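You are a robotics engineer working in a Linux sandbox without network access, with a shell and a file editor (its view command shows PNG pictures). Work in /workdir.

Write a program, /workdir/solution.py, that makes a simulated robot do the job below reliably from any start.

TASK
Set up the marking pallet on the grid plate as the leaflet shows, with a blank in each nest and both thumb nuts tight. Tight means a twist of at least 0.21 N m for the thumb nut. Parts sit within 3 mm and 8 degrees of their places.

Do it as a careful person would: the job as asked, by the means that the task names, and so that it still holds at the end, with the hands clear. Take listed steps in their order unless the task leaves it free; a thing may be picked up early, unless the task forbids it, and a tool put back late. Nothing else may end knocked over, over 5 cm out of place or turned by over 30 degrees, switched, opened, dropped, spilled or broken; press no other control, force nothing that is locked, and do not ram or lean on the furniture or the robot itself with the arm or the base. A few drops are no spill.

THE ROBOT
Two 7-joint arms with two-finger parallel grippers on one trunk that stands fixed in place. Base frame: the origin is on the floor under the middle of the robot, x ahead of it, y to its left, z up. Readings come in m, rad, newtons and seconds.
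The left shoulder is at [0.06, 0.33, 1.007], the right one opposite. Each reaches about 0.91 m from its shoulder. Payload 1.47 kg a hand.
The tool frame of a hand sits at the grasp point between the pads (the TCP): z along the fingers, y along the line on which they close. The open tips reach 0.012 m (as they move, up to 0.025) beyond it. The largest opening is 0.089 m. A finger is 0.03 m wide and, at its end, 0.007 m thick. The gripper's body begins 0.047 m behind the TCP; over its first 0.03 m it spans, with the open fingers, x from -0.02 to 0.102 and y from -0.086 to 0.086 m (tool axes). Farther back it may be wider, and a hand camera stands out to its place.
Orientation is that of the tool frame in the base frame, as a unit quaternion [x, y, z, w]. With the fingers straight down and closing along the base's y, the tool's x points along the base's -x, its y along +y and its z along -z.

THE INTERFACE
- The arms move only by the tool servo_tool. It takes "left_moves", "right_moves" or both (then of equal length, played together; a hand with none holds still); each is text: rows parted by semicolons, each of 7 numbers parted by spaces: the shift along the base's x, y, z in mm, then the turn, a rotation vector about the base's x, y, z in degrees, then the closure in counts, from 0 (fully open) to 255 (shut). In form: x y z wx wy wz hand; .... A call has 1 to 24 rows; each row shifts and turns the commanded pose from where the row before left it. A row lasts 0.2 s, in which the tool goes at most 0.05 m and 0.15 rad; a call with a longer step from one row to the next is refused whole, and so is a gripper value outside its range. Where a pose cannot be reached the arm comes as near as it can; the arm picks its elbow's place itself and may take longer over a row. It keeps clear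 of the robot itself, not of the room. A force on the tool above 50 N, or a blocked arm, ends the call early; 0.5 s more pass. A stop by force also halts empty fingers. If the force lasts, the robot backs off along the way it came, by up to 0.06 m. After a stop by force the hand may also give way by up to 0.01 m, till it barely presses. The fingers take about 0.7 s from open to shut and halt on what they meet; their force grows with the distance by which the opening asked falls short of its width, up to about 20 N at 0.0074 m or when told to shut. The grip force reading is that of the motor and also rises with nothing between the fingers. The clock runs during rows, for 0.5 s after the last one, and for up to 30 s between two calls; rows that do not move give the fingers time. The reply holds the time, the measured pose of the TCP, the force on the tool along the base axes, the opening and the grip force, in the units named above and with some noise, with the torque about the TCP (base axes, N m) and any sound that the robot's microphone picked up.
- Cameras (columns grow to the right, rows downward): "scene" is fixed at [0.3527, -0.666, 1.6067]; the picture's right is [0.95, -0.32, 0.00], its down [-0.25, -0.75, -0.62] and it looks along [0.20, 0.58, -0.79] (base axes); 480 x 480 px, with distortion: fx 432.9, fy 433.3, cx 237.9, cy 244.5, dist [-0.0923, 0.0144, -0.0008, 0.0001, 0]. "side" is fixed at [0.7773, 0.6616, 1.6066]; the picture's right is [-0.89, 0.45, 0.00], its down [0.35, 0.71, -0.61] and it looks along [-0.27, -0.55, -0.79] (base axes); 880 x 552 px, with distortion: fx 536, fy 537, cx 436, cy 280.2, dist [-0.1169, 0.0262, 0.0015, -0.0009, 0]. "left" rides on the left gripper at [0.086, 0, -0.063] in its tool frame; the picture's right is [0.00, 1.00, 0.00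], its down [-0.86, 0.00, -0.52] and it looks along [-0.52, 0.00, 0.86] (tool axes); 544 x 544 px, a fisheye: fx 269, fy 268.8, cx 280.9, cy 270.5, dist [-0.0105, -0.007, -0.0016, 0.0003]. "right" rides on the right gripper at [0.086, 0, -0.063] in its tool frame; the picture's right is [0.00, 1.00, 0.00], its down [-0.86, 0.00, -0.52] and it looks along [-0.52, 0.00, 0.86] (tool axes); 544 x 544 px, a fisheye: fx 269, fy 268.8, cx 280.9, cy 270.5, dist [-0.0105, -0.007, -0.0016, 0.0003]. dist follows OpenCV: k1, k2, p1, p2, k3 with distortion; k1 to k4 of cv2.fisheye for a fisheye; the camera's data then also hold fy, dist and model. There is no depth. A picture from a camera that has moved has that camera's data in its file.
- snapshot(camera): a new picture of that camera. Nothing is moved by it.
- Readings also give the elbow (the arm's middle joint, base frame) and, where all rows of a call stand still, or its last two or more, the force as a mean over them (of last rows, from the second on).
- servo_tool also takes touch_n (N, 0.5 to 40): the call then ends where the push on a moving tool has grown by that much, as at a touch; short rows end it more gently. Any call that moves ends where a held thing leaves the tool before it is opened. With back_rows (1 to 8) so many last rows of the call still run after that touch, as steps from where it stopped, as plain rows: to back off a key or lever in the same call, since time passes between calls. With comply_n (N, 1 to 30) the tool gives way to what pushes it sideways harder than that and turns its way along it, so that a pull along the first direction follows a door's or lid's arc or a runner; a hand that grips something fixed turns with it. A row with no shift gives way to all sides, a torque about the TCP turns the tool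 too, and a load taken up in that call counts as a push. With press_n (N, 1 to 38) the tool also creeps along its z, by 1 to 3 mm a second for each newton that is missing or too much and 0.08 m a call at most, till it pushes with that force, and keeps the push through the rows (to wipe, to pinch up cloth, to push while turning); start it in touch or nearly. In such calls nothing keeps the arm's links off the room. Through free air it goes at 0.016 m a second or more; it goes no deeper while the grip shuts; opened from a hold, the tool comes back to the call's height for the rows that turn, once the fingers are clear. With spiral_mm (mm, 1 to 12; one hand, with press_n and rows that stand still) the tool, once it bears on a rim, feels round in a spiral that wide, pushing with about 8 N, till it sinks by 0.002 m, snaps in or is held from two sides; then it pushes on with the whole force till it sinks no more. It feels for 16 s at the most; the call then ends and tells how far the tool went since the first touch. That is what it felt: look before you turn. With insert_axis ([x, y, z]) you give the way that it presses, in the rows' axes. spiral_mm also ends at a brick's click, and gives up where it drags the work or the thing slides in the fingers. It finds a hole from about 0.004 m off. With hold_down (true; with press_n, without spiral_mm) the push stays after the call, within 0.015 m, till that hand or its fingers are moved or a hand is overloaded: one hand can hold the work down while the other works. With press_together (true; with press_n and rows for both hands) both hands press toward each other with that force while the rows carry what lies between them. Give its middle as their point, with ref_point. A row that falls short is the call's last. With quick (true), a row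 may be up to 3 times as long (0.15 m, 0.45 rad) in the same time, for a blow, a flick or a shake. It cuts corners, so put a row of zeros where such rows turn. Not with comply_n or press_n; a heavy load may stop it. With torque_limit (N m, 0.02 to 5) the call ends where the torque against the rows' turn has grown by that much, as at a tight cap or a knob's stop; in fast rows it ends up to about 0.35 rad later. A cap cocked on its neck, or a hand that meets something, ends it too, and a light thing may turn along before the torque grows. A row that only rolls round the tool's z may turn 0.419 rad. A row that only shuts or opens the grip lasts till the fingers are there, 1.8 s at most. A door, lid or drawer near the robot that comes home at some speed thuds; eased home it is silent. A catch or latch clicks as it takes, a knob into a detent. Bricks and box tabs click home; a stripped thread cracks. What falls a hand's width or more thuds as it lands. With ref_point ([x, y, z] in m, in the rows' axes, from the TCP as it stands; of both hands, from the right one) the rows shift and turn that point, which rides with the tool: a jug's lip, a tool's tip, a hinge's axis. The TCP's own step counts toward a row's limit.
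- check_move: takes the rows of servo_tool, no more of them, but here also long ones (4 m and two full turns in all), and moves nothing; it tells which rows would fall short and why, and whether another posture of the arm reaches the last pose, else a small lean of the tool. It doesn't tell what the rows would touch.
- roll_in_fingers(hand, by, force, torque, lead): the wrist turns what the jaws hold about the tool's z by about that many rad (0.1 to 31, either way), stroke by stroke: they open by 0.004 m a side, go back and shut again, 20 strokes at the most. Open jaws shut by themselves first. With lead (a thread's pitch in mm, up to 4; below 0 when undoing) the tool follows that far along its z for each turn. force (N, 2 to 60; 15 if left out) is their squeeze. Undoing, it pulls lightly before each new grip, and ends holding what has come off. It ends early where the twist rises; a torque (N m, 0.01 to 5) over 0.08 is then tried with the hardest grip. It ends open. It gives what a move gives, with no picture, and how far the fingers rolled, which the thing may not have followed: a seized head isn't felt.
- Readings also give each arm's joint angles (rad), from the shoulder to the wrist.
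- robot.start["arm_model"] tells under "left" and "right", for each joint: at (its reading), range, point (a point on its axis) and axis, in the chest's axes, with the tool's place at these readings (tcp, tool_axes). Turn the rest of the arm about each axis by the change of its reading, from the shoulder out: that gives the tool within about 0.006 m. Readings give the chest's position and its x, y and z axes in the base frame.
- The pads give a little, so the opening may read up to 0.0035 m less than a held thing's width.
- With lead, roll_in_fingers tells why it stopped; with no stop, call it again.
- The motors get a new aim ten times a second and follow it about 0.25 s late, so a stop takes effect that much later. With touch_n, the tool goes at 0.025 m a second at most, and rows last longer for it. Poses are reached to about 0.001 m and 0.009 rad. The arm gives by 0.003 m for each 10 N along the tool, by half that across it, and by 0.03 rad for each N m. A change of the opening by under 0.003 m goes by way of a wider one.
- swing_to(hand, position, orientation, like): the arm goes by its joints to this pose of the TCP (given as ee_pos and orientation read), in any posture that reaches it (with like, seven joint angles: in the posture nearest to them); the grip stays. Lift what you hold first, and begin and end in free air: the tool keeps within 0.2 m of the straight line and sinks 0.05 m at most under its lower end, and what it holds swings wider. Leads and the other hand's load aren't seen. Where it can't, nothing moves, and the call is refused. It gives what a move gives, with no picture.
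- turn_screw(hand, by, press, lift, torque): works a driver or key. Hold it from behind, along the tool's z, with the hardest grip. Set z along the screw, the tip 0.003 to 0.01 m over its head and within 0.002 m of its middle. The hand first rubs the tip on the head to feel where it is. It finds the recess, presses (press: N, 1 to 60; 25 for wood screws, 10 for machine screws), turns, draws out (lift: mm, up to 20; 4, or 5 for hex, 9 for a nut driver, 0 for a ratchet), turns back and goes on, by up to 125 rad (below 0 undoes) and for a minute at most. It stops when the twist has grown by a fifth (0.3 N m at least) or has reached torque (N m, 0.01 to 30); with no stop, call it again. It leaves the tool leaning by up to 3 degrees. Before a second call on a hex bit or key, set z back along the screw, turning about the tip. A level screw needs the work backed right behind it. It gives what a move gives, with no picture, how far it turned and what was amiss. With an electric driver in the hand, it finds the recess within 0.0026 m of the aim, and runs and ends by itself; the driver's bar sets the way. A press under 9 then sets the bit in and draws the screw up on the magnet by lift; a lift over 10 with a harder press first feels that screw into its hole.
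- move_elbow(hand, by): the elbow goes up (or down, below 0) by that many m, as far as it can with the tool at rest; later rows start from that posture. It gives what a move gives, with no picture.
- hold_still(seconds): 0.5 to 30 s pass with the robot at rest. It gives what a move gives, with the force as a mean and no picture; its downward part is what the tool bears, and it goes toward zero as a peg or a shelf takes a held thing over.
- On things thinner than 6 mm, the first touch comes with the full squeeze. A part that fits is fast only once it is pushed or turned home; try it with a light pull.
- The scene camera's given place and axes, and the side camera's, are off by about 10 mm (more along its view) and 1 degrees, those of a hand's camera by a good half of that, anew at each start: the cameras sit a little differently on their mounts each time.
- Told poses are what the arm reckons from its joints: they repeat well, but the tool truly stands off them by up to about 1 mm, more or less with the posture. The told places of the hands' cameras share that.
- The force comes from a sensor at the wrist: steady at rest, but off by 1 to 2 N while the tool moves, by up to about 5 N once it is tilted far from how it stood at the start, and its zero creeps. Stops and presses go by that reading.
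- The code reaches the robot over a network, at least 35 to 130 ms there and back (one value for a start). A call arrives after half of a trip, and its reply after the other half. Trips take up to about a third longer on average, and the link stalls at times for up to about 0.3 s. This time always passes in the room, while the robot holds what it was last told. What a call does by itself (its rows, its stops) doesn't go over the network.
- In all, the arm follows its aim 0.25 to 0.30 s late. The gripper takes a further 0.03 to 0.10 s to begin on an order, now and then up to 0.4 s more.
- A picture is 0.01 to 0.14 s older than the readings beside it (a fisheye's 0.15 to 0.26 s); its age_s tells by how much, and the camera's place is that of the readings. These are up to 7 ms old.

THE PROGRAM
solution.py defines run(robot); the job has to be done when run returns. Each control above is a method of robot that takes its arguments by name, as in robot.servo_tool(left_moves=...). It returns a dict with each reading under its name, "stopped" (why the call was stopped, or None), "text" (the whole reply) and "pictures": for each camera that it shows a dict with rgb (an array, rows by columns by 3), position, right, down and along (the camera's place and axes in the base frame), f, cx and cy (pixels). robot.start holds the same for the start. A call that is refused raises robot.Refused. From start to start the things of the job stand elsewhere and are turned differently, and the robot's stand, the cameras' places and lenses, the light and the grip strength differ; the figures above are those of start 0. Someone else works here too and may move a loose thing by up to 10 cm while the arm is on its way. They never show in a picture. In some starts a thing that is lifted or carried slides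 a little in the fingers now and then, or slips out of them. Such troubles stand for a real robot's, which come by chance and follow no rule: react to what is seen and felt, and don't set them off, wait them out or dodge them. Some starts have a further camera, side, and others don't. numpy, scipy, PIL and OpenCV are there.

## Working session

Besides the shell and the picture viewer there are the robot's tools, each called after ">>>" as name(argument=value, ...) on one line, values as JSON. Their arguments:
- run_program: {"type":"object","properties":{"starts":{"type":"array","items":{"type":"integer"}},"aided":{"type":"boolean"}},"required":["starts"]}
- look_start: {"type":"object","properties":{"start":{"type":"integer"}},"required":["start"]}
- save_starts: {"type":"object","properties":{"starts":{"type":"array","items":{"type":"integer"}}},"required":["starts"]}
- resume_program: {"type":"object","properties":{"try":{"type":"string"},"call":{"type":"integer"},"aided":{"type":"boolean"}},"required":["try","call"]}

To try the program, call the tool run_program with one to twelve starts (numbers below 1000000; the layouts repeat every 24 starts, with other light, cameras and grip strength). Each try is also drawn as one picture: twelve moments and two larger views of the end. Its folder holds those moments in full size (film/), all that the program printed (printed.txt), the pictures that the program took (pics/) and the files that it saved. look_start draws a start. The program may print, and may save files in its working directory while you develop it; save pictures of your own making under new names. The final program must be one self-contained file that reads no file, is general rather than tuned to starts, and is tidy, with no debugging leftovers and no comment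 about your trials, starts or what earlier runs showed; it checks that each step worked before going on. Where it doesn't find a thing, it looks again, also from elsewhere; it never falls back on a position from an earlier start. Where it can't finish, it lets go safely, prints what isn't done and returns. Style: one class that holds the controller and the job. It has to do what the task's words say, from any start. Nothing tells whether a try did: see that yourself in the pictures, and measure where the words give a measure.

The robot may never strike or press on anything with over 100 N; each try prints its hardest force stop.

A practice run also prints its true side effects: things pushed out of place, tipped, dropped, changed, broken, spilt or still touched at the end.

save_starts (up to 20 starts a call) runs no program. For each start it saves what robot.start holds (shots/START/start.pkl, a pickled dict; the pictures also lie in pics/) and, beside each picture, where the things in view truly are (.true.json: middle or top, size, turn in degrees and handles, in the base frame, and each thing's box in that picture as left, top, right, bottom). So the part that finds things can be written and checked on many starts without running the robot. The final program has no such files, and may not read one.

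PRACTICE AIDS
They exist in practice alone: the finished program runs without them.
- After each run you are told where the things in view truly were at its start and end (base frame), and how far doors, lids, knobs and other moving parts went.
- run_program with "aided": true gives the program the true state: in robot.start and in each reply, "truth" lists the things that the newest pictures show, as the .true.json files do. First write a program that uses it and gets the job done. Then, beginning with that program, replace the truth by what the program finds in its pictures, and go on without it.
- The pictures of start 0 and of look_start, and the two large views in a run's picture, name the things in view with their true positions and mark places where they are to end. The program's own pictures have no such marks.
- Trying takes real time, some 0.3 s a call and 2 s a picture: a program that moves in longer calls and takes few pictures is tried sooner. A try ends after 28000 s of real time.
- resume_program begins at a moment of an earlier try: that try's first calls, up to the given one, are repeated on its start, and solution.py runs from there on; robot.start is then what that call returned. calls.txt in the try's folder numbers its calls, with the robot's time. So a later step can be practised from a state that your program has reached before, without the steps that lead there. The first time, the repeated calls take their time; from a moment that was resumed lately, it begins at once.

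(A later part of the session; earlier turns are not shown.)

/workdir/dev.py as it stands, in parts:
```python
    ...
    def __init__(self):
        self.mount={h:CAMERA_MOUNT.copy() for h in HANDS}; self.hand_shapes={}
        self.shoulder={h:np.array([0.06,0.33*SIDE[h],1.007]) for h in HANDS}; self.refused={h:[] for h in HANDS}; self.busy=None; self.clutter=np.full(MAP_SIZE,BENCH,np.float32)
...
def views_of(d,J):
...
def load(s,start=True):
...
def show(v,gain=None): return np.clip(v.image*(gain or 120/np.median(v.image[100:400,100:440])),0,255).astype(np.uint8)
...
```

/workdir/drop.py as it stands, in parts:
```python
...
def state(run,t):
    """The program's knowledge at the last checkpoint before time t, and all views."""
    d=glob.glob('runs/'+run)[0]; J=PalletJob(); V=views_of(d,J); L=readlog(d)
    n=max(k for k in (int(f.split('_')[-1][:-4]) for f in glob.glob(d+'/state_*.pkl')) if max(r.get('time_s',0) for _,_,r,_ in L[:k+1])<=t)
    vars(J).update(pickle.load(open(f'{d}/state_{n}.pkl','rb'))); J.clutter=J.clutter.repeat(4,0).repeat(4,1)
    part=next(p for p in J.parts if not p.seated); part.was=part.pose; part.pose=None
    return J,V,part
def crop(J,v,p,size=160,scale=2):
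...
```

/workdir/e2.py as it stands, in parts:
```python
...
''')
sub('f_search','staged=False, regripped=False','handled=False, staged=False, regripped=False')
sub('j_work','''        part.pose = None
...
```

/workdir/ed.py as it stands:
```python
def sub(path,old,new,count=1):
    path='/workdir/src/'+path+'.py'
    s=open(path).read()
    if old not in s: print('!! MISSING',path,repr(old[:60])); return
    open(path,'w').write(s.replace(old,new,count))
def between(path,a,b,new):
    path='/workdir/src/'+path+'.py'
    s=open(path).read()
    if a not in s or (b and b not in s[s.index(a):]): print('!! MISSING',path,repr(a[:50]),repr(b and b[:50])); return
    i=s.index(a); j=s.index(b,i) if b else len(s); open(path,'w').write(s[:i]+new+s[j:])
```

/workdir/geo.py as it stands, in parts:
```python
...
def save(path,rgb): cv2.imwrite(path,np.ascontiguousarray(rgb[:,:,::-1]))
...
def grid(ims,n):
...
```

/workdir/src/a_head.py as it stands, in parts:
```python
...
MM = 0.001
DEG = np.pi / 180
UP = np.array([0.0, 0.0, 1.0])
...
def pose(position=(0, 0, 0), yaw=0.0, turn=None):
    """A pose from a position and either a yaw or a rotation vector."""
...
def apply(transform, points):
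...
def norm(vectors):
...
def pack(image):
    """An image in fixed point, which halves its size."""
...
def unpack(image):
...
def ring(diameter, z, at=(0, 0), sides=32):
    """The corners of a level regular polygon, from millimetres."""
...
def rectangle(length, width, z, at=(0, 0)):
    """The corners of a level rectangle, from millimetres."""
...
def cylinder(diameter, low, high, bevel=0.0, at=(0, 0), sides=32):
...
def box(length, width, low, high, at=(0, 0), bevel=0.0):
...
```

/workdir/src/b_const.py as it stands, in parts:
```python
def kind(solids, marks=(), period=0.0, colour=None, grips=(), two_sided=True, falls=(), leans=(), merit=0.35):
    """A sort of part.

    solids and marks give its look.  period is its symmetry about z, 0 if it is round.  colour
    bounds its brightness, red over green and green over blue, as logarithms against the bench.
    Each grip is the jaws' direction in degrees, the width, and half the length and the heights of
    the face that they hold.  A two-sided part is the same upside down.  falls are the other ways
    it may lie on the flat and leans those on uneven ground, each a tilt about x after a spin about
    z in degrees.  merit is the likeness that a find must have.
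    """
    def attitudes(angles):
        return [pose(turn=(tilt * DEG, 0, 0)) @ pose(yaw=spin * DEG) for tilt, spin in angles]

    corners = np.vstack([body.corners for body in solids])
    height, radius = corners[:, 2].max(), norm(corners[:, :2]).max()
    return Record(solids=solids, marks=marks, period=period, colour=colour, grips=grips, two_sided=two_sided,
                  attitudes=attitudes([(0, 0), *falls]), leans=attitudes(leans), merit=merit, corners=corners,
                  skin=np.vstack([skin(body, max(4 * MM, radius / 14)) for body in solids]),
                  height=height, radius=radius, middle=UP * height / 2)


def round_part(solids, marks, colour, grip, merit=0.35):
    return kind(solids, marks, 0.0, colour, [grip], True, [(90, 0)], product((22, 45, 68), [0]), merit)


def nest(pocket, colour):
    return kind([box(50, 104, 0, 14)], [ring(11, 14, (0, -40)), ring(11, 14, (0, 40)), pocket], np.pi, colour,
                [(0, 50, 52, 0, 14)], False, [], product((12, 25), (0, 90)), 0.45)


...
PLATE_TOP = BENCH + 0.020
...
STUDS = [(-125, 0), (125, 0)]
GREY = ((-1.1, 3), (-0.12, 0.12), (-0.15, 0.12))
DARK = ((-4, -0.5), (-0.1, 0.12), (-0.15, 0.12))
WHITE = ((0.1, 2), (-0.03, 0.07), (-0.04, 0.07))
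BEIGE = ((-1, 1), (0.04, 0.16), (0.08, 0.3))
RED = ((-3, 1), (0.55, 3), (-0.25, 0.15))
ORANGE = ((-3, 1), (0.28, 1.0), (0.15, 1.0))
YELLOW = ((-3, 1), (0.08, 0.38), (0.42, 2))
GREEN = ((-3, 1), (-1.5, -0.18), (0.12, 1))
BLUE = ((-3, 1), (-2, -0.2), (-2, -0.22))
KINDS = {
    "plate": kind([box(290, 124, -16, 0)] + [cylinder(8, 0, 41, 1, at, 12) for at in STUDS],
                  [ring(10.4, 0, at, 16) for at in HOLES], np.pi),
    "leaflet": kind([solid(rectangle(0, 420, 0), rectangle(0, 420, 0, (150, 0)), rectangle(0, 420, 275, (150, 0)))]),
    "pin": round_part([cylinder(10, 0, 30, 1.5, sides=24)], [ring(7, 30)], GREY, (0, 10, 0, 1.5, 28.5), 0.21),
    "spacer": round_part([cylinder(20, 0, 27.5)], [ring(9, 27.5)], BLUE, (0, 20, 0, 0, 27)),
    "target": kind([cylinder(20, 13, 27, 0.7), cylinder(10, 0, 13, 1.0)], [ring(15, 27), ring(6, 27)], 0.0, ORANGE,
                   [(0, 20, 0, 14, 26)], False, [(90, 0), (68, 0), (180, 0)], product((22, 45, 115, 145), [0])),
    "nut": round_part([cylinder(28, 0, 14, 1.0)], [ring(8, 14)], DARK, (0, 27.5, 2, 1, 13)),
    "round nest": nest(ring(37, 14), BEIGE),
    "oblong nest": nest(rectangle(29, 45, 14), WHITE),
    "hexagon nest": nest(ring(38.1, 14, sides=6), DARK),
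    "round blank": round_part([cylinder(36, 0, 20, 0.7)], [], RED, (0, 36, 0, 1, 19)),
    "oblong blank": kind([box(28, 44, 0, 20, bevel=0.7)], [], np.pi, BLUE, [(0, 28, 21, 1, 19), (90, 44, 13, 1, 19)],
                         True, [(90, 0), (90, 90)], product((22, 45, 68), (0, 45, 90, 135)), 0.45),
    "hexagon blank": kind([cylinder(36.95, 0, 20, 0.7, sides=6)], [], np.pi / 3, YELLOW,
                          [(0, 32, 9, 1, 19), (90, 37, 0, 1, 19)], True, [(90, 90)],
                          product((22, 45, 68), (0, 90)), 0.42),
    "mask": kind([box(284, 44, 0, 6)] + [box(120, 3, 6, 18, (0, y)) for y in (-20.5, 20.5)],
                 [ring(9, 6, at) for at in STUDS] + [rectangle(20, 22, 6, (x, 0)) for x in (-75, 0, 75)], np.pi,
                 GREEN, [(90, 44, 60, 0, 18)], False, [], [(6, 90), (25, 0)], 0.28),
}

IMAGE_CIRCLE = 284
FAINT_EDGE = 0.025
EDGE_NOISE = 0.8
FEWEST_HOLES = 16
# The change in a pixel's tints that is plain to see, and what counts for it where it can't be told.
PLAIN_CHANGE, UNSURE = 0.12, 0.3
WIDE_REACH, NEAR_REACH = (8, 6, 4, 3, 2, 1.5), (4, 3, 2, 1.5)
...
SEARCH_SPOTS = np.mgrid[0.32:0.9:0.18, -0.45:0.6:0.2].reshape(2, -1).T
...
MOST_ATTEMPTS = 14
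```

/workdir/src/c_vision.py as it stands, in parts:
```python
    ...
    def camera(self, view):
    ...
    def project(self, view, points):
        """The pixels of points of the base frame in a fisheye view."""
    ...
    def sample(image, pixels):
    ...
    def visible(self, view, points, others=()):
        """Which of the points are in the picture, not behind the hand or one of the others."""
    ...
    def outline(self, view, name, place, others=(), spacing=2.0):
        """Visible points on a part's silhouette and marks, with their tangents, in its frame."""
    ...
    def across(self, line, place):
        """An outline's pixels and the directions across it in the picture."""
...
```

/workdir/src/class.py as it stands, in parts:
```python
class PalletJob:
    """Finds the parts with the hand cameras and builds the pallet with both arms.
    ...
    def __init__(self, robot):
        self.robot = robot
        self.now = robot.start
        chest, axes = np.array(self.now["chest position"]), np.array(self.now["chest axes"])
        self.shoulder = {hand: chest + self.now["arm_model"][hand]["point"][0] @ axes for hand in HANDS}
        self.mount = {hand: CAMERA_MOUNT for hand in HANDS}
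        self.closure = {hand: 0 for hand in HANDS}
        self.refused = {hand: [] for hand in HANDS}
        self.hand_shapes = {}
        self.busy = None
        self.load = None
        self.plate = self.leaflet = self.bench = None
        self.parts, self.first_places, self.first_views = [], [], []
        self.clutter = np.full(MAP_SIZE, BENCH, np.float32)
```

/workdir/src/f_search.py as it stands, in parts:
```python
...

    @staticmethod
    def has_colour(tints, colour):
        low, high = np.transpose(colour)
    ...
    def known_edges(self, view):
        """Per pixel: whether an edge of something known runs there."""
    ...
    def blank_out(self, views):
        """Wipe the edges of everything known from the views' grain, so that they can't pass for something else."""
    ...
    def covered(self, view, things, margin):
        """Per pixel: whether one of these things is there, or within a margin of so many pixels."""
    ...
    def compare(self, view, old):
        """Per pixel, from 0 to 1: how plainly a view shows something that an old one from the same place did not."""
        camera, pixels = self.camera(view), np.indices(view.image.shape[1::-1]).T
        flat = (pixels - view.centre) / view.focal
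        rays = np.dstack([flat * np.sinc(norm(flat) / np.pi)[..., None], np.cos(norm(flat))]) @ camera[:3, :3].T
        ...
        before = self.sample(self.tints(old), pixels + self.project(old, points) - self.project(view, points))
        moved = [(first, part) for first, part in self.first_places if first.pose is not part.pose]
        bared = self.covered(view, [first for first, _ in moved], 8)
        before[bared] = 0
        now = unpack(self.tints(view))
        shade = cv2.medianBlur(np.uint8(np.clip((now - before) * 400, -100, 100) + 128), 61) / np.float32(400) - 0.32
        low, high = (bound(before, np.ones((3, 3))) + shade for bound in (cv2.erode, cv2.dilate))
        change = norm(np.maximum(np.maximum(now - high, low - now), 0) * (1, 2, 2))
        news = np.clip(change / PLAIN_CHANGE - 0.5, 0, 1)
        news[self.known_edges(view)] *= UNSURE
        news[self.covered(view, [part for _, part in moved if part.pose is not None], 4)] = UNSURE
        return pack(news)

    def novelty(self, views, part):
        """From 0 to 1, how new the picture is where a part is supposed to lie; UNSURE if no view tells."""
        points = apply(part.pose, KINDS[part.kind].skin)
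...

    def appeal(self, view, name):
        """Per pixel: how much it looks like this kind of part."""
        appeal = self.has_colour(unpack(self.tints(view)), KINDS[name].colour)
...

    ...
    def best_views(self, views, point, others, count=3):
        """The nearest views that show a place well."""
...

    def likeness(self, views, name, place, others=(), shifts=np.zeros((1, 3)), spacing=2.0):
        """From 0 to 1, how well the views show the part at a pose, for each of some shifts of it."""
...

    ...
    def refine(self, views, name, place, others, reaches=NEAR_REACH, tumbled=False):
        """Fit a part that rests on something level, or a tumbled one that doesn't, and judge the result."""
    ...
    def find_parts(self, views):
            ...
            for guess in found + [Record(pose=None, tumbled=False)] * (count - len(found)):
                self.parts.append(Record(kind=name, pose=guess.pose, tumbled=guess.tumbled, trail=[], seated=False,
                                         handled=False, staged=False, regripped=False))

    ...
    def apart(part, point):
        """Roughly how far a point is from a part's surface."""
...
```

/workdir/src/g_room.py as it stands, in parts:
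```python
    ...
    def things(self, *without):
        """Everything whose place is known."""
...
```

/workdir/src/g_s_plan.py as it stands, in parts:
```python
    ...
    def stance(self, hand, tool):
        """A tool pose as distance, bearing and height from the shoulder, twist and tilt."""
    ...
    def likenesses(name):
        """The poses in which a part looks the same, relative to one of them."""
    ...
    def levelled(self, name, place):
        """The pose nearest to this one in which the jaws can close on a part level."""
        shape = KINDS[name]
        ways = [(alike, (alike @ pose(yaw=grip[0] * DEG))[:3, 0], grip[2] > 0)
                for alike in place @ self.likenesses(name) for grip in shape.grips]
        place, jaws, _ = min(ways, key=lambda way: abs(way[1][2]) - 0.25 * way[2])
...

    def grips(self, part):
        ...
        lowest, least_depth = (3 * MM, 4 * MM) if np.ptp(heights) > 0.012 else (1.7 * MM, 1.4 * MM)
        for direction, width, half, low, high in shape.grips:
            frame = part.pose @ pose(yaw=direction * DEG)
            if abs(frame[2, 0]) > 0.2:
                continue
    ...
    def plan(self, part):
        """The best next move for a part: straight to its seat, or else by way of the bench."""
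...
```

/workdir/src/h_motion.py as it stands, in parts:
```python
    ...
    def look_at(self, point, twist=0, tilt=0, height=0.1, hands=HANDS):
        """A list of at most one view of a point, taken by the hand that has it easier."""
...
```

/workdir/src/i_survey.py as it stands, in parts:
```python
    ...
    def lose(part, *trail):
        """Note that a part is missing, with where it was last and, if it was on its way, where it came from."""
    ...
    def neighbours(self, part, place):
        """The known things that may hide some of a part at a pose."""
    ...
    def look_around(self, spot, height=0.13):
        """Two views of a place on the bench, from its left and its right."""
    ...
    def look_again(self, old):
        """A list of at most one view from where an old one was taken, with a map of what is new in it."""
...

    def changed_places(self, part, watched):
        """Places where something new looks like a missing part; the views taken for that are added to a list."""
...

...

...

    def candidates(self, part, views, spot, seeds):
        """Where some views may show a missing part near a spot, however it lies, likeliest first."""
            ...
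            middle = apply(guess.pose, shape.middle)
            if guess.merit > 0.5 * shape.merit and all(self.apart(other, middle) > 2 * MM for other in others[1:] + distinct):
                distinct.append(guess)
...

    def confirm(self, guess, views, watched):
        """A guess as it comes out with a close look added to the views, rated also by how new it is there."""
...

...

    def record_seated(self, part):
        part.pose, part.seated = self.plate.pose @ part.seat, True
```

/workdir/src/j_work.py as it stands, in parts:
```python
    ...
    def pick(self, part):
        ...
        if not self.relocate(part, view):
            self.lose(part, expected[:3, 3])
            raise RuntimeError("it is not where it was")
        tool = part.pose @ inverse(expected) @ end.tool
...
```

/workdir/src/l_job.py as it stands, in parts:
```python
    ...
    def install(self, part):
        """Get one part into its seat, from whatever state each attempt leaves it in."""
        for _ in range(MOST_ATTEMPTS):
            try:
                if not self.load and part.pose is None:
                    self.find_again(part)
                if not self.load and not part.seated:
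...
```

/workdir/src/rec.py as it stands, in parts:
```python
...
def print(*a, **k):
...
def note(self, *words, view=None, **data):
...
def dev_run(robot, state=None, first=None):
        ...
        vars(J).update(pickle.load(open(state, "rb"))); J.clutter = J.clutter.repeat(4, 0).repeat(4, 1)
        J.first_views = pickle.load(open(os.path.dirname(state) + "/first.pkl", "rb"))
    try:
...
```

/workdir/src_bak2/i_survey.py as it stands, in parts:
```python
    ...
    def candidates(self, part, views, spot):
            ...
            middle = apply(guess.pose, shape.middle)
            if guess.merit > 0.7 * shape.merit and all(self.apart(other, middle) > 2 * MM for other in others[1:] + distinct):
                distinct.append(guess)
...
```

```bash
cd /workdir; cat > nf.sh <<'E'
#!/bin/bash
grep -vE "^ *[0-9]+ +(==|see|shut|held|plate|press|seat|nest|PUT|stroke|range|again|pull|touch \[0. 0.\]|[a-z ]* False)" runs/$1/notes.txt | grep -vE "^(  |Traceback|LookupError|$)" | cut -c1-${2:-200}
E
chmod +x nf.sh; sed -i 's/\^(  |Traceback/^(  File|    |Traceback/' nf.sh; for r in 1 19 11; do echo "=== $r"; ./nf.sh 021_start$r | head -42; done
```

```text
=== 1
  81 PICK pin left tilt/twist [ 0.  -5.4] cost 1.8 gap 0.016  at [507.2 -40.5 740. ]
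 121 DROP pin 7 12
pin: it slipped out of the fingers.
 126 TRUTH [[0.534, 0.03, 0.745]] trail [[645.9  34.3]
 [507.3 -40. ]]
 159   candidate [536.2  29.7 745. ] up 0.0 False 0.36 0.37 new 0.72
FAILED pin no arm can grip it
 159 PICK pin right tilt/twist [  0.  -77.9] cost 2.3 gap 0.016  at [463.3 -76.7 740. ]
 171 DROP pin 2 14
pin: it slipped out of the fingers.
 176 TRUTH [[0.534, 0.03, 0.745], [0.488, -0.052, 0.745]] trail [[567.1  41.1]
 [463.4 -77.3]]
 202   candidate [490.5 -53.8 745. ] up 0.0 False 0.39 0.37 new 0.82
 202 PICK pin left tilt/twist [ 55.  -97.7] cost 13.9 gap 0.016 stage at [479.5 -64.  745. ]
 228   down [481.5  37.5 770. ] -1.0 0.0 [0.2 0.2 2. ]
 231 PICK pin left tilt/twist [0.  4.8] cost 1.5 gap 0.016  at [481.5  37.5 770. ]
Giving up: end of test.
Not done: pin, pin, pin, pin, pin, spacer, spacer, target, target, round nest, oblong nest, hexagon nest, round blank, oblong blank, hexagon blank, mask, nut, nut
END 257.9
=== 19
  81 PICK pin right tilt/twist [0.  6.5] cost 1.5 gap 0.016  at [ 518.3 -131.6  740. ]
 112 DROP pin 0 8
pin: it slipped out of the fingers.
 116 TRUTH [[0.523, -0.14, 0.745]] trail [[ 445.4   10.4]
 [ 518.2 -131.3]]
 160   candidate [ 525.3 -139.1  745. ] up 0.0 False 0.48 0.49 new 0.82
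 160 PICK pin right tilt/twist [ 55.  104.7] cost 13.6 gap 0.016 stage at [ 516.8 -126.7  745. ]
 181   down [465.5 -66.5 770. ] -1.0 0.0 [-0.7  0.2 -0.2]
 184 PICK pin right tilt/twist [ 0. -3.] cost 1.5 gap 0.016  at [465.5 -66.5 770. ]
 204 PICK pin right tilt/twist [0.  5.2] cost 1.5 gap 0.016  at [567.8 -95.3 740. ]
 213 DROP pin 1 10
pin: it slipped out of the fingers.
 217 TRUTH [[0.567, -0.095, 0.755]] trail [[431.3  88.9]
 [567.9 -95.3]]
 256   candidate [567.5 -95.3 755. ] up 1.0 False 0.46 0.49 new 0.79
 256 PICK pin right tilt/twist [0.  5.2] cost 1.5 gap 0.016  at [567.5 -95.3 740. ]
Giving up: end of test.
Not done: pin, pin, pin, pin, spacer, spacer, target, target, round nest, oblong nest, hexagon nest, round blank, oblong blank, hexagon blank, mask, nut, nut
END 282.6
=== 11
  82 PICK pin left tilt/twist [0. 6.] cost 1.8 gap 0.016  at [561.6 -34.  740. ]
 123 DROP pin 7 11
pin: it slipped out of the fingers.
 127 TRUTH [[0.602, 0.088, 0.755]] trail [[632.7 200.7]
 [561.5 -34.4]]
 158   candidate [579.6  72.8 745. ] up 0.0 False 0.26 0.26 new 0.01
 161   candidate [570.6  60.  750. ] up 0.0 False 0.16 0.14 new 0.04
 173   candidate [268.9  75.9 745. ] up 0.0 False 0.13 0.07 new 0.3
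 194   check: right hand would fall short: row 13 (row 13: the arm would meet the other arm; short by 0.021 m and 0.017 rad; no clear posture reaches the last pose from here; it does with the tool tur
 198   check: right hand would fall short: row 11 (row 11: the arm would meet the other arm; short by 0.021 m and 0.017 rad; no clear posture reaches the last pose from here; it does with the tool tur
A view was left out: the arm can't get there.
 208   candidate [188.8 234.3 745. ] up 0.0 False 0.26 0.18 new 0.26
 208   check: right hand would fall short: row 2, 3 (row 2: the arm would meet the other arm; short by 0.01 m and 0.017 rad; no clear posture reaches the last pose from here; it does with the tool tur
 213   check: right hand would fall short: row 11 (row 11: the arm would meet the other arm; short by 0.038 m and 0.07 rad; no clear posture reaches the last pose from here; it does with the tool turn
A view was left out: the arm can't get there.
 213   candidate [159.3 261.6 745. ] up 0.0 False 0.22 0.22 new 0.44
 213 PICK pin right tilt/twist [62.   9.7] cost 13.2 gap 0.016 stage at [159.3 276.6 745. ]
pin: the fingers did not close on it.
 229 TRUTH [[0.602, 0.088, 0.755]] trail [[159.3 276.6]]
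 257   candidate [601.8  87.  755.8] up 0.91 True 0.24 0.26 new 0.65
 257 PICK pin left tilt/twist [-10.   26.5] cost 7.2 gap 0.016 stage at [595.4  86.8 742.2]
 281   down [557.5 -54.5 740. ] 1.0 0.0 [-0.1 -0.4  2.2]
 284 PICK pin left tilt/twist [ 0.  -7.3] cost 1.5 gap 0.016  at [557.5 -54.5 740. ]
 306 PICK pin left tilt/twist [35.   6.7] cost 4.7 gap 0.016  at [815.3  30.6 740. ]
 316 DROP pin 1 9
pin: it slipped out of the fingers.
 320 TRUTH [[0.803, 0.016, 0.745]] trail [[712.1 201.8]
 [814.7  30.9]]
 360   candidate [812.8 -26.2 768.6] up 1.0 False 0.22 0.21 new 0.1
 370   candidate [805.4  13.3 745. ] up 0.0 False 0.44 0.44 new 0.73
 370 PICK pin right tilt/twist [42.  42.8] cost 52.6 gap 0.016 stage at [799.6  -0.6 745. ]
 397   down [570.5 -62.  750. ] 0.0 -0.005 [ 0.1  0.1 -4.9]
 400 TRUTH [[0.559, -0.054, 0.745]] trail [[570.5 -62. ]]
 425   candidate [799.9 -33.9 755.7] up 0.92 True 0.25 0.26 new 0.47
 425 PICK pin right tilt/twist [ 27.3 -10.4] cost 6.7 gap 0.016 stage at [805.7 -34.2 741.8]
pin: the fingers did not close on it.
 436 TRUTH [[0.559, -0.054, 0.745]] trail [[805.7 -34.2]]
 460   candidate [800.2 -33.9 755.1] up 0.92 True 0.25 0.28 new 0.55
 460 PICK pin right tilt/twist [ 26.6 -11.2] cost 6.7 gap 0.016 stage at [806.2 -34.2 741.4]
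pin: the fingers did not close on it.
 471 TRUTH [[0.559, -0.054, 0.745]] trail [[806.2 -34.2]]
 495   candidate [798.4 -33.3 755.4] up 0.94 True 0.25 0.25 new 0.57
```

```bash
cd /workdir; grep -E "seeds|again" runs/021_start11/notes.txt | head -16 | cut -c1-220; cat >> drop.py <<'E'
exec('class X:\n'+open('src/i_survey.py').read()); PalletJob.candidates=X.candidates; PalletJob.neighbours=X.neighbours
def lost(run,t,n=3):
    """Knowledge when a part was lost at time t, the first n views taken again, and later views."""
    d=glob.glob('runs/'+run)[0]; J=PalletJob(); V=views_of(d,J)
    f=min(glob.glob(d+'/lost_*.pkl'),key=lambda f:abs(float(f.split('_')[-1][:-4])-t)); t=float(f.split('_')[-1][:-4])
    vars(J).update(pickle.load(open(f,'rb'))); J.clutter=pickle.load(open(glob.glob(d+'/state_*.pkl')[0],'rb'))['clutter'].repeat(4,0).repeat(4,1)
    F=pickle.load(open(d+'/first.pkl','rb')); part=max((p for p in J.parts if p.pose is None),key=lambda p:[q is p for q in J.parts].index(True))
    W=[]; later=[v for v in V if v.t>t+.5]
    for v in later:
        o=min(F,key=lambda o:np.abs(o.tool-v.tool).sum())
        if np.abs(o.tool-v.tool).sum()<.05 and len(W)<n: v.old=o; v.news=J.compare(v,o); W.append(v)
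    return J,part,W,later
E
cat > t28.py <<'E'
from drop import *
ims=[]
for a in sys.argv[1:]:
    run,t=a.split(':'); J,part,W,L=lost(run,float(t))
    for v in W:
        im=show(v); n=unpack(v.news)[...,None]; ims.append((im*(1-.7*n)+.7*n*np.array([255,0,0])).astype(np.uint8))
save('v/a.png',grid(ims,3))
E
python t28.py 021_start11:127 021_start11:400
```

```text
 138   again 12 [-0.2 -0.1 -0.3]
 142   again 14 [0.2 0.1 0.2]
 145   again 13 [ 0.1 -0.4 -0.5]
 145   seeds [[600.0, 90.0, 747.0], [298.0, 30.0, 747.0], [340.0, 58.0, 747.0], [280.0, 170.0, 747.0], [265.0, 185.0, 747.0]] [0.51, 0.43, 0.41, 0.4, 0.39]
 177   again 0 [0.2 0.8 0.1]
 181   again 2 [ 0.2 -0.8  0.1]
 189   again 6 [-0.4  0.6  0.2]
 189   seeds [[602.0, 90.0, 747.0], [210.0, 225.0, 747.0], [215.0, 63.0, 747.0], [698.0, -620.0, 747.0], [245.0, 295.0, 747.0]] [0.5, 0.44, 0.39, 0.32, 0.32]
 234   again 0 [-0.1 -0.2  0.4]
 238   again 2 [0.1 0.2 0. ]
 244   again 12 [-0.5 -0.1  0. ]
 244   seeds [[600.0, 90.0, 747.0], [235.0, 48.0, 747.0], [213.0, 98.0, 747.0], [200.0, 168.0, 747.0], [258.0, -25.0, 747.0]] [0.58, 0.4, 0.38, 0.36, 0.36]
 326   again 8 [ 0.3 -0.1 -0.7]
 338   again 15 [ 0.1 -0.3 -0.3]
 341   again 13 [0.1 0.3 0.2]
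 341   seeds [[840.0, 15.0, 747.0], [805.0, 30.0, 747.0], [805.0, -42.0, 747.0], [803.0, 5.0, 747.0], [788.0, -22.0, 747.0]] [0.59, 0.58, 0.53, 0.51, 0.51]
```

View /workdir/v/a.png

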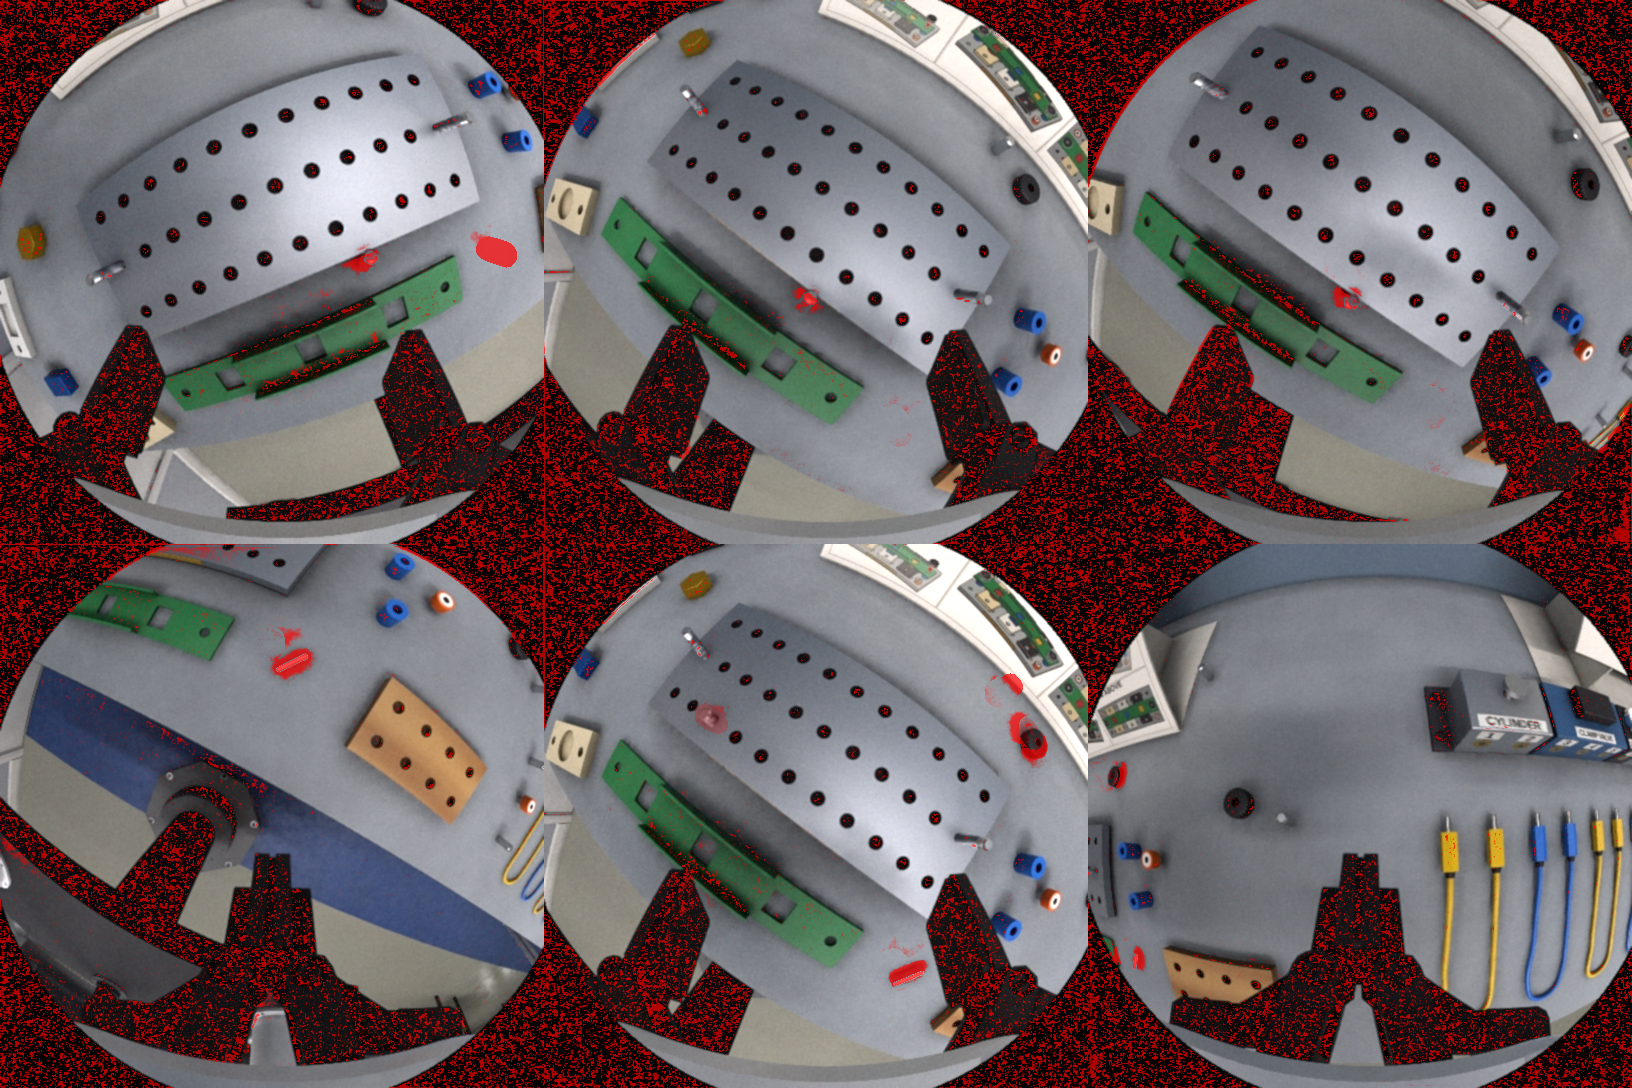

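```bash
cd /workdir; cat > e3.py <<'E'
from ed import *
between('f_search','        moved = [(first, part)','    def appeal(self','''        moved = [(first, part) for first, part in self.first_places if first.pose is not part.pose]
        kept = np.float32(~self.covered(view, [first for first, _ in moved], 9))[..., None].repeat(3, 2)
        before = np.where(kept, before, cv2.blur(before * kept, (45, 45)) / (cv2.blur(kept, (45, 45)) + 0.01))
        now = unpack(self.tints(view))
        shade = cv2.medianBlur(np.uint8(np.clip((now - before) * 400, -100, 100) + 128), 61) / np.float32(400) - 0.32
        low, high = (bound(before, np.ones((3, 3))) + shade for bound in (cv2.erode, cv2.dilate))
        change = norm(np.maximum(np.maximum(now - high, low - now), 0) * (1, 2, 2))
        change *= np.exp(np.minimum(np.maximum(now, before)[..., 0] + 0.3, 0))
        news = np.clip(change / PLAIN_CHANGE - 0.5, 0, 1)
        news[self.known_edges(view)] *= UNSURE
        news[self.covered(view, [part for _, part in moved if part.pose is not None], 4)] = UNSURE
        return pack(news)

''')
between('f_search','    def likeness(self','    @staticmethod\n    def resting','''    def shifted_outlines(self, views, name, place, others, shifts, spacing):
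        """For each view that shows a part: its outline, the inward directions and its pixels for some shifts."""
        middle = apply(place, KINDS[name].middle)
        for view in views:
            line = self.outline(view, name, place, others, spacing)
            if len(line.points) > 5:
                pixels, normals = self.across(line, place)
                inward = normals * np.sign(((self.project(view, middle) - pixels) * normals).sum(1))[:, None]
                yield line, inward, pixels + (self.project(view, middle + shifts) - self.project(view, middle))[:, None]

    def novelty(self, name, place, others, shifts, spacing):
        """How well a part at a pose, for each of some shifts, fills a patch that is new since the first views."""
        views, total, count = self.best_views(self.new_views, apply(place, KINDS[name].middle), others), 5 * UNSURE, 5
        for line, inward, pixels in self.shifted_outlines(views, name, place, others, shifts, 1.5 * spacing):
            inside, outside = (self.sample(line.view.news, pixels + step * inward) for step in (2.0, -7.0))
            share = np.where(line.loops == line.loops[0], 1.0, 0.0)
            total, count = total + (inside - 0.5 * np.maximum(outside - UNSURE, 0)) @ share, count + share.sum()
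        return total / count

    def likeness(self, views, name, place, others=(), shifts=np.zeros((1, 3)), spacing=2.0):
        """From 0 to about 1, how well the views show the part at a pose, for each of some shifts of it."""
        shape, total, count = KINDS[name], np.zeros(len(shifts)), 10.0
        for line, inward, pixels in self.shifted_outlines(views, name, place, others, shifts, spacing):
            tints, grain, rim = self.tints(line.view), self.grain(line.view), line.loops == line.loops[0]
            double = np.column_stack([inward[:, 0] ** 2 - inward[:, 1] ** 2, 2 * inward.prod(1)])
            merit = (self.sample(grain, pixels)[..., 1:] * double).sum(2)
            inside, outside = (self.has_colour(self.sample(tints, (pixels + step * inward)[:, rim]), shape.colour)
                               for step in (2.0, -4.0))
            if name == "pin":
                # A pin mirrors what is round it, so its colour tells little once it is known to be new there.
                inside = np.maximum(inside, 0.5 * bool(self.new_views))
                outside = self.sample(grain, (pixels - 6 * inward)[:, rim])[..., 0]
            colour = np.clip(inside.mean(1) / 0.6, 0, 1) * (1 - 0.7 * outside.mean(1))
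            total += merit.sum(1) * (0.2 + 0.8 * colour)
            count += len(line.points) / np.sqrt(line.share)
        if self.new_views:
            total *= np.interp(self.novelty(name, place, others, shifts, spacing), (0, UNSURE, 2 * UNSURE), (0.4, 1, 1.5))
        return total / count

''')
sub('class','self.parts, self.first_places, self.first_views = [], [], []','self.parts, self.first_places, self.first_views, self.new_views = [], [], [], []')
between('i_survey','    def changed_places(self','    def candidates(','''    def changed_places(self, part):
        """Places where something new looks like a missing part, as ever more of the first views are taken again."""
        trail = np.linspace(*([*part.trail[end], PLATE_TOP + 0.01] for end in (0, -1)), 12)
        left, tried, seen = list(self.first_views), [], np.ones(len(trail))

        def showing(view):
            return self.visible(view, trail) * (0.2 / norm(trail - self.camera(view)[:3, 3])) ** 2

        def worth(view):
            spacing = min([norm((view.tool - other.tool)[:3, 3]) for other in self.new_views] + [0.3])
            return (showing(view) / seen ** 2).sum() + spacing * len(self.new_views) + 0.5 * (view.hand == self.busy)

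        while left:
            for _ in range(min(3, len(left))):
                old = left.pop(int(np.argmax([worth(view) for view in left])))
                seen += showing(old)
                self.new_views += self.look_again(old)
            seeds, appeals = self.seeds(self.new_views, part.kind, self.things(), fallen=True)
            appeals *= (seeds[:, 0] > self.bench.min_bound[0] - 0.07)
            appeals /= 1 + norm((seeds[:, None] - trail)[..., :2]).min(1) / 0.1
            self.note("  seeds", (seeds[np.argsort(-appeals)][:5] / MM).round().tolist(), (-np.sort(-appeals))[:5].round(2).tolist())  # dev
            fresh = [seeds[index] for index in np.argsort(-appeals) if appeals[index] > (0.05 if left else 0.02)
                     and all(norm((seeds[index] - place)[:2]) > 0.015 for place in tried)]
            tried += fresh[:2 if left else 5]
            yield from fresh[:2 if left else 5]

''')
between('i_survey','    def confirm(self','    def record_seated','''    def confirm(self, part, guess, views):
        """A guess as it comes out with a close look added; it counts for less where the fingers found nothing."""
        middle, others = apply(guess.pose, KINDS[part.kind].middle), self.neighbours(guess, guess.pose)
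        views = self.blank_out(self.look_at(middle, height=0.07)) + self.best_views(views, middle, others)
        found = self.refine(views, part.kind, guess.pose, others, WIDE_REACH[1:], guess.tumbled)
        self.note("  candidate", apply(found.pose, KINDS[guess.kind].middle) / MM, "up", found.pose[2, 2].round(2), guess.tumbled, round(guess.merit, 2), round(found.merit, 2), view=views[0], kind=guess.kind, place=found.pose)  # dev
        found.merit *= 0.8 ** sum(self.apart(found, place) < 0 for place in part.misses)
        return found

    def sightings(self, part, spot, span, seeds=()):
        """Close looks at whatever may be a missing part round a spot."""
        views = self.blank_out(self.look_around(spot, 0.1 + span / 5))
        more, _ = self.seeds(views, part.kind, self.things(), np.repeat(spot[:2], 2) + [-span, span] * 2, True)
        seeds = [*seeds, *more[:1 if seeds else 20 if part.kind == "pin" else 4]]
        for guess in self.candidates(part, views, spot, seeds)[:2]:
            yield self.confirm(part, guess, views)

    def find_again(self, part):
        """Look for a missing part where the bench has changed, and then all over it, until a close look shows it."""
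        least, trail = KINDS[part.kind].merit, part.trail or [self.plate.pose[:2, 3]]
        spots = list(np.linspace(trail[0], trail[-1], int(norm(trail[-1] - trail[0]) / 0.12) + 1))
        spots += sorted(SEARCH_SPOTS, key=lambda spot: norm(spot - spots[0]))
        best = Record(merit=0.0)
        # The longer the search lasts, the weaker a likeness is settled for.
        for count, seed in enumerate(self.changed_places(part) if part.trail else ()):
            for found in self.sightings(part, seed, 0.06, [seed]):
                best = max(best, found, key=lambda guess: guess.merit)
                if best.merit > least + 0.2:
                    break
            if best.merit > least + max(0.2 - 0.05 * count, 0.06):
                break
        if not part.handled:
            self.new_views = []
        while spots and best.merit < least + 0.06:
            best = next((found for found in self.sightings(part, spots.pop(0), 0.16) if found.merit > least + 0.06), best)
        self.new_views = []
        if best.merit < least + 0.06:
            raise LookupError("it was not found")
        part.pose, part.tumbled, part.staged = self.levelled(part.kind, best.pose), best.tumbled, False

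''')
sub('i_survey','if guess.merit > 0.5 * shape.merit and','if guess.merit > 0.7 * shape.merit and')
sub('f_search','trail=[], seated=False,','trail=[], misses=[], seated=False,')
sub('j_work','''            self.lose(part, expected[:3, 3])
            raise RuntimeError("the fingers did not close on it")''','''            part.misses.append(apply(part.pose, KINDS[part.kind].middle))
            self.lose(part, expected[:3, 3])
            raise RuntimeError("the fingers did not close on it")''')
sub('l_job','''        for _ in range(MOST_ATTEMPTS):
            try:
''','''        for _ in range(MOST_ATTEMPTS):
            self.new_views = []
            try:
''')
# end-to-end grips
sub('a_head','''    Each grip is the jaws' direction in degrees, the width, and half the length and the heights of
    the face that they hold.''','''    Each grip is a frame with x along the jaws' line, the width, and the half length (y) and the
    ends (z) of the face that they hold.''')
sub('a_head','''def round_part(solids, marks, colour, grip, merit=0.35):
    return kind(solids, marks, 0.0, colour, [grip], True,''','''def side_grip(direction, width, half, low, high):
    return pose(yaw=direction * DEG), width, half, low, high


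def end_grip(height, half):
    """The grip on the top and the foot of a part that lies on its side."""
    return pose(UP * height * MM / 2, turn=(0, np.pi / 2, 0)), height, half, -half, half


def round_part(solids, marks, colour, grips, merit=0.35):
    return kind(solids, marks, 0.0, colour, grips, True,''')
sub('a_head','[(0, 50, 52, 0, 14)]','[side_grip(0, 50, 52, 0, 14)]')
between('b_const','    "pin": round_part','IMAGE_CIRCLE','''    "pin": round_part([cylinder(10, 0, 30, 1.5, sides=24)], [ring(7, 30)], GREY,
                      [side_grip(0, 10, 0, 1.5, 28.5), end_grip(30, 3)], 0.21),
    "spacer": round_part([cylinder(20, 0, 27.5)], [ring(9, 27.5)], BLUE, [side_grip(0, 20, 0, 0, 27), end_grip(27.5, 7)]),
    "target": kind([cylinder(20, 13, 27, 0.7), cylinder(10, 0, 13, 1.0)], [ring(15, 27), ring(6, 27)], 0.0, ORANGE,
                   [side_grip(0, 20, 0, 14, 26), end_grip(27, 3)], False, [(90, 0), (68, 0), (180, 0)],
                   product((22, 45, 115, 145), [0])),
    "nut": round_part([cylinder(28, 0, 14, 1.0)], [ring(8, 14)], DARK, [side_grip(0, 27.5, 2, 1, 13), end_grip(14, 9)]),
    "round nest": nest(ring(37, 14), BEIGE),
    "oblong nest": nest(rectangle(29, 45, 14), WHITE),
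    "hexagon nest": nest(ring(38.1, 14, sides=6), DARK),
    "round blank": round_part([cylinder(36, 0, 20, 0.7)], [], RED, [side_grip(0, 36, 0, 1, 19), end_grip(20, 12)]),
    "oblong blank": kind([box(28, 44, 0, 20, bevel=0.7)], [], np.pi, BLUE,
                         [side_grip(0, 28, 21, 1, 19), side_grip(90, 44, 13, 1, 19), end_grip(20, 13)],
                         True, [(90, 0), (90, 90)], product((22, 45, 68), (0, 45, 90, 135)), 0.45),
    "hexagon blank": kind([cylinder(36.95, 0, 20, 0.7, sides=6)], [], np.pi / 3, YELLOW,
                          [side_grip(0, 32, 9, 1, 19), side_grip(90, 37, 0, 1, 19), end_grip(20, 12)], True, [(90, 90)],
                          product((22, 45, 68), (0, 90)), 0.42),
    "mask": kind([box(284, 44, 0, 6)] + [box(120, 3, 6, 18, (0, y)) for y in (-20.5, 20.5)],
                 [ring(9, 6, at) for at in STUDS] + [rectangle(20, 22, 6, (x, 0)) for x in (-75, 0, 75)], np.pi,
                 GREEN, [side_grip(90, 44, 60, 0, 18)], False, [], [(6, 90), (25, 0)], 0.28),
}

''')
sub('g_s_plan','''        ways = [(alike, (alike @ pose(yaw=grip[0] * DEG))[:3, 0], grip[2] > 0)
                for alike in place @ self.likenesses(name) for grip in shape.grips]''','''        ways = [(alike, (alike @ frame)[:3, 0], half > 0) for alike in place @ self.likenesses(name)
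                for frame, _, half, _, _ in shape.grips if frame[2, 2] > 0.5]''')
sub('g_s_plan','''        for direction, width, half, low, high in shape.grips:
            frame = part.pose @ pose(yaw=direction * DEG)
''','''        for frame, width, half, low, high in shape.grips:
            frame = part.pose @ frame
''')
E
python e3.py; sed -i 's/self.hand_shapes={}/self.hand_shapes={}; self.new_views=[]/' dev.py
cat > t29.py <<'E'
from drop import *
ims=[]
for a in sys.argv[1:]:
    run,t=a.split(':'); J,part,W,L=lost(run,float(t)); J.new_views=J.blank_out(W); t0=time.time()
    S,A=J.seeds(W,part.kind,J.things(),fallen=True); print(a,(S[:4]/MM).round().tolist(),A[:4].round(2))
    C=J.blank_out([v for v in L if v.news is None and v.t>W[-1].t][:2])
    F=J.candidates(part,C,S[0],S[:2])
    print('   ',round(time.time()-t0),[(round(float(f.merit),2),f.tumbled,(apply(f.pose,KINDS[part.kind].middle)/MM).round().tolist(),round(np.arccos(f.pose[2,2])/DEG)) for f in F[:3]])
    if F:
        part.pose=J.levelled(part.kind,F[0].pose); part.tumbled=F[0].tumbled; J.new_views=[]; t0=time.time()
        try: m=J.plan(part); print('    plan',m.hand,round(m.cost,1),m.width,J.stance(m.hand,m.ends[0].tool)[3:]/DEG,round(time.time()-t0))
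        except LookupError as e: print('   ',e)
    for v in W[:1]:
        im=show(v); n=unpack(v.news)[...,None]; ims.append((im*(1-.7*n)+.7*n*np.array([255,0,0])).astype(np.uint8))
save('v/a.png',grid(ims,3))
E
python t29.py 021_start11:127 021_start11:320 021_start1:126
```

```text
!! MISSING /workdir/src/a_head.py "    Each grip is the jaws' direction in degrees, the width, "
!! MISSING /workdir/src/a_head.py 'def round_part(solids, marks, colour, grip, merit=0.35):\n   '
!! MISSING /workdir/src/a_head.py '[(0, 50, 52, 0, 14)]'Traceback (most recent call last):
  File "/workdir/t29.py", line 1, in <module>
    from drop import *
  File "/workdir/drop.py", line 1, in <module>
    from dev import *
  File "/workdir/dev.py", line 13, in <module>
    exec(source(sorted(f.split('/')[-1][:-3] for f in glob.glob('/workdir/src/[c-g]_*.py')),INIT),globals())
    ~~~~^^^^^^^^^^^^^^^^^^^^^^^^^^^^^^^^^^^^^^^^^^^^^^^^^^^^^^^^^^^^^^^^^^^^^^^^^^^^^^^^^^^^^^^^^^^^^^^^^^^^
  File "<string>", line 181, in <module>
NameError: name 'side_grip' is not defined
```

```bash
cd /workdir; grep -n "^def kind\|^def round_part" src/*.py; python - <<'E'
from ed import *
s=open('e3.py').read(); i=s.index("sub('a_head','''    Each grip"); j=s.index("between('b_const'")
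exec(s[i:j].replace("'a_head'","'b_const'"))
E
python t29.py 021_start11:127 021_start11:320 021_start1:126
```

```text
src/b_const.py:1:def kind(solids, marks=(), period=0.0, colour=None, grips=(), two_sided=True, falls=(), leans=(), merit=0.35):
src/b_const.py:22:def round_part(solids, marks, colour, grip, merit=0.35):
021_start11:127 [[600.0, 90.0, 747.0], [475.0, -132.0, 747.0], [430.0, 348.0, 747.0], [580.0, -17.0, 747.0]] [0.49 0.08 0.08 0.08]
    2 [(0.21, True, [602.0, 87.0, 755.0], 27)]
    plan left 7.1 0.01 [ 26.8 -20. ] 1
021_start11:320 [[803.0, 30.0, 747.0], [798.0, 23.0, 747.0], [840.0, 18.0, 747.0], [805.0, -42.0, 747.0]] [0.56 0.55 0.54 0.53]
    2 [(0.62, False, [804.0, 16.0, 745.0], 90)]
    plan right 55.7 0.01 [51.26 62.  ] 3
021_start1:126 [[535.0, 20.0, 747.0], [538.0, 38.0, 747.0], [503.0, -55.0, 747.0], [523.0, -372.0, 747.0]] [0.48 0.44 0.39 0.11]
    3 [(0.35, False, [536.0, 31.0, 745.0], 90)]
    plan left 44.1 0.03 [26.54  5.  ] 2
```

```bash
cd /workdir; cat > t30.py <<'E'
from drop import *
J,part,W,L=lost('021_start11',127); J.new_views=J.blank_out(W)
C=J.blank_out([v for v in L if v.news is None and v.t>W[-1].t][:2]); T=pose((.602,.088,.74))
f=J.refine(C,'pin',T,J.things()); print(f.merit,f.pose[:3,3],J.novelty('pin',f.pose,J.things(),np.zeros((1,3)),2.))
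ims=[crop(J,v,(.602,.088,.755),80,4) for v in C+W]
J,part,W,L=lost('021_start11',320)
ims+=[crop(J,v,(.81,-.01,.755),160,2) for v in W]+[crop(J,v.old,(.81,-.01,.755),160,2) for v in W[:2]]
save('v/a.png',grid(ims,5))
E
python t30.py
```

```text
0.02346994115434117 [0.6  0.09 0.74] 0.3
```

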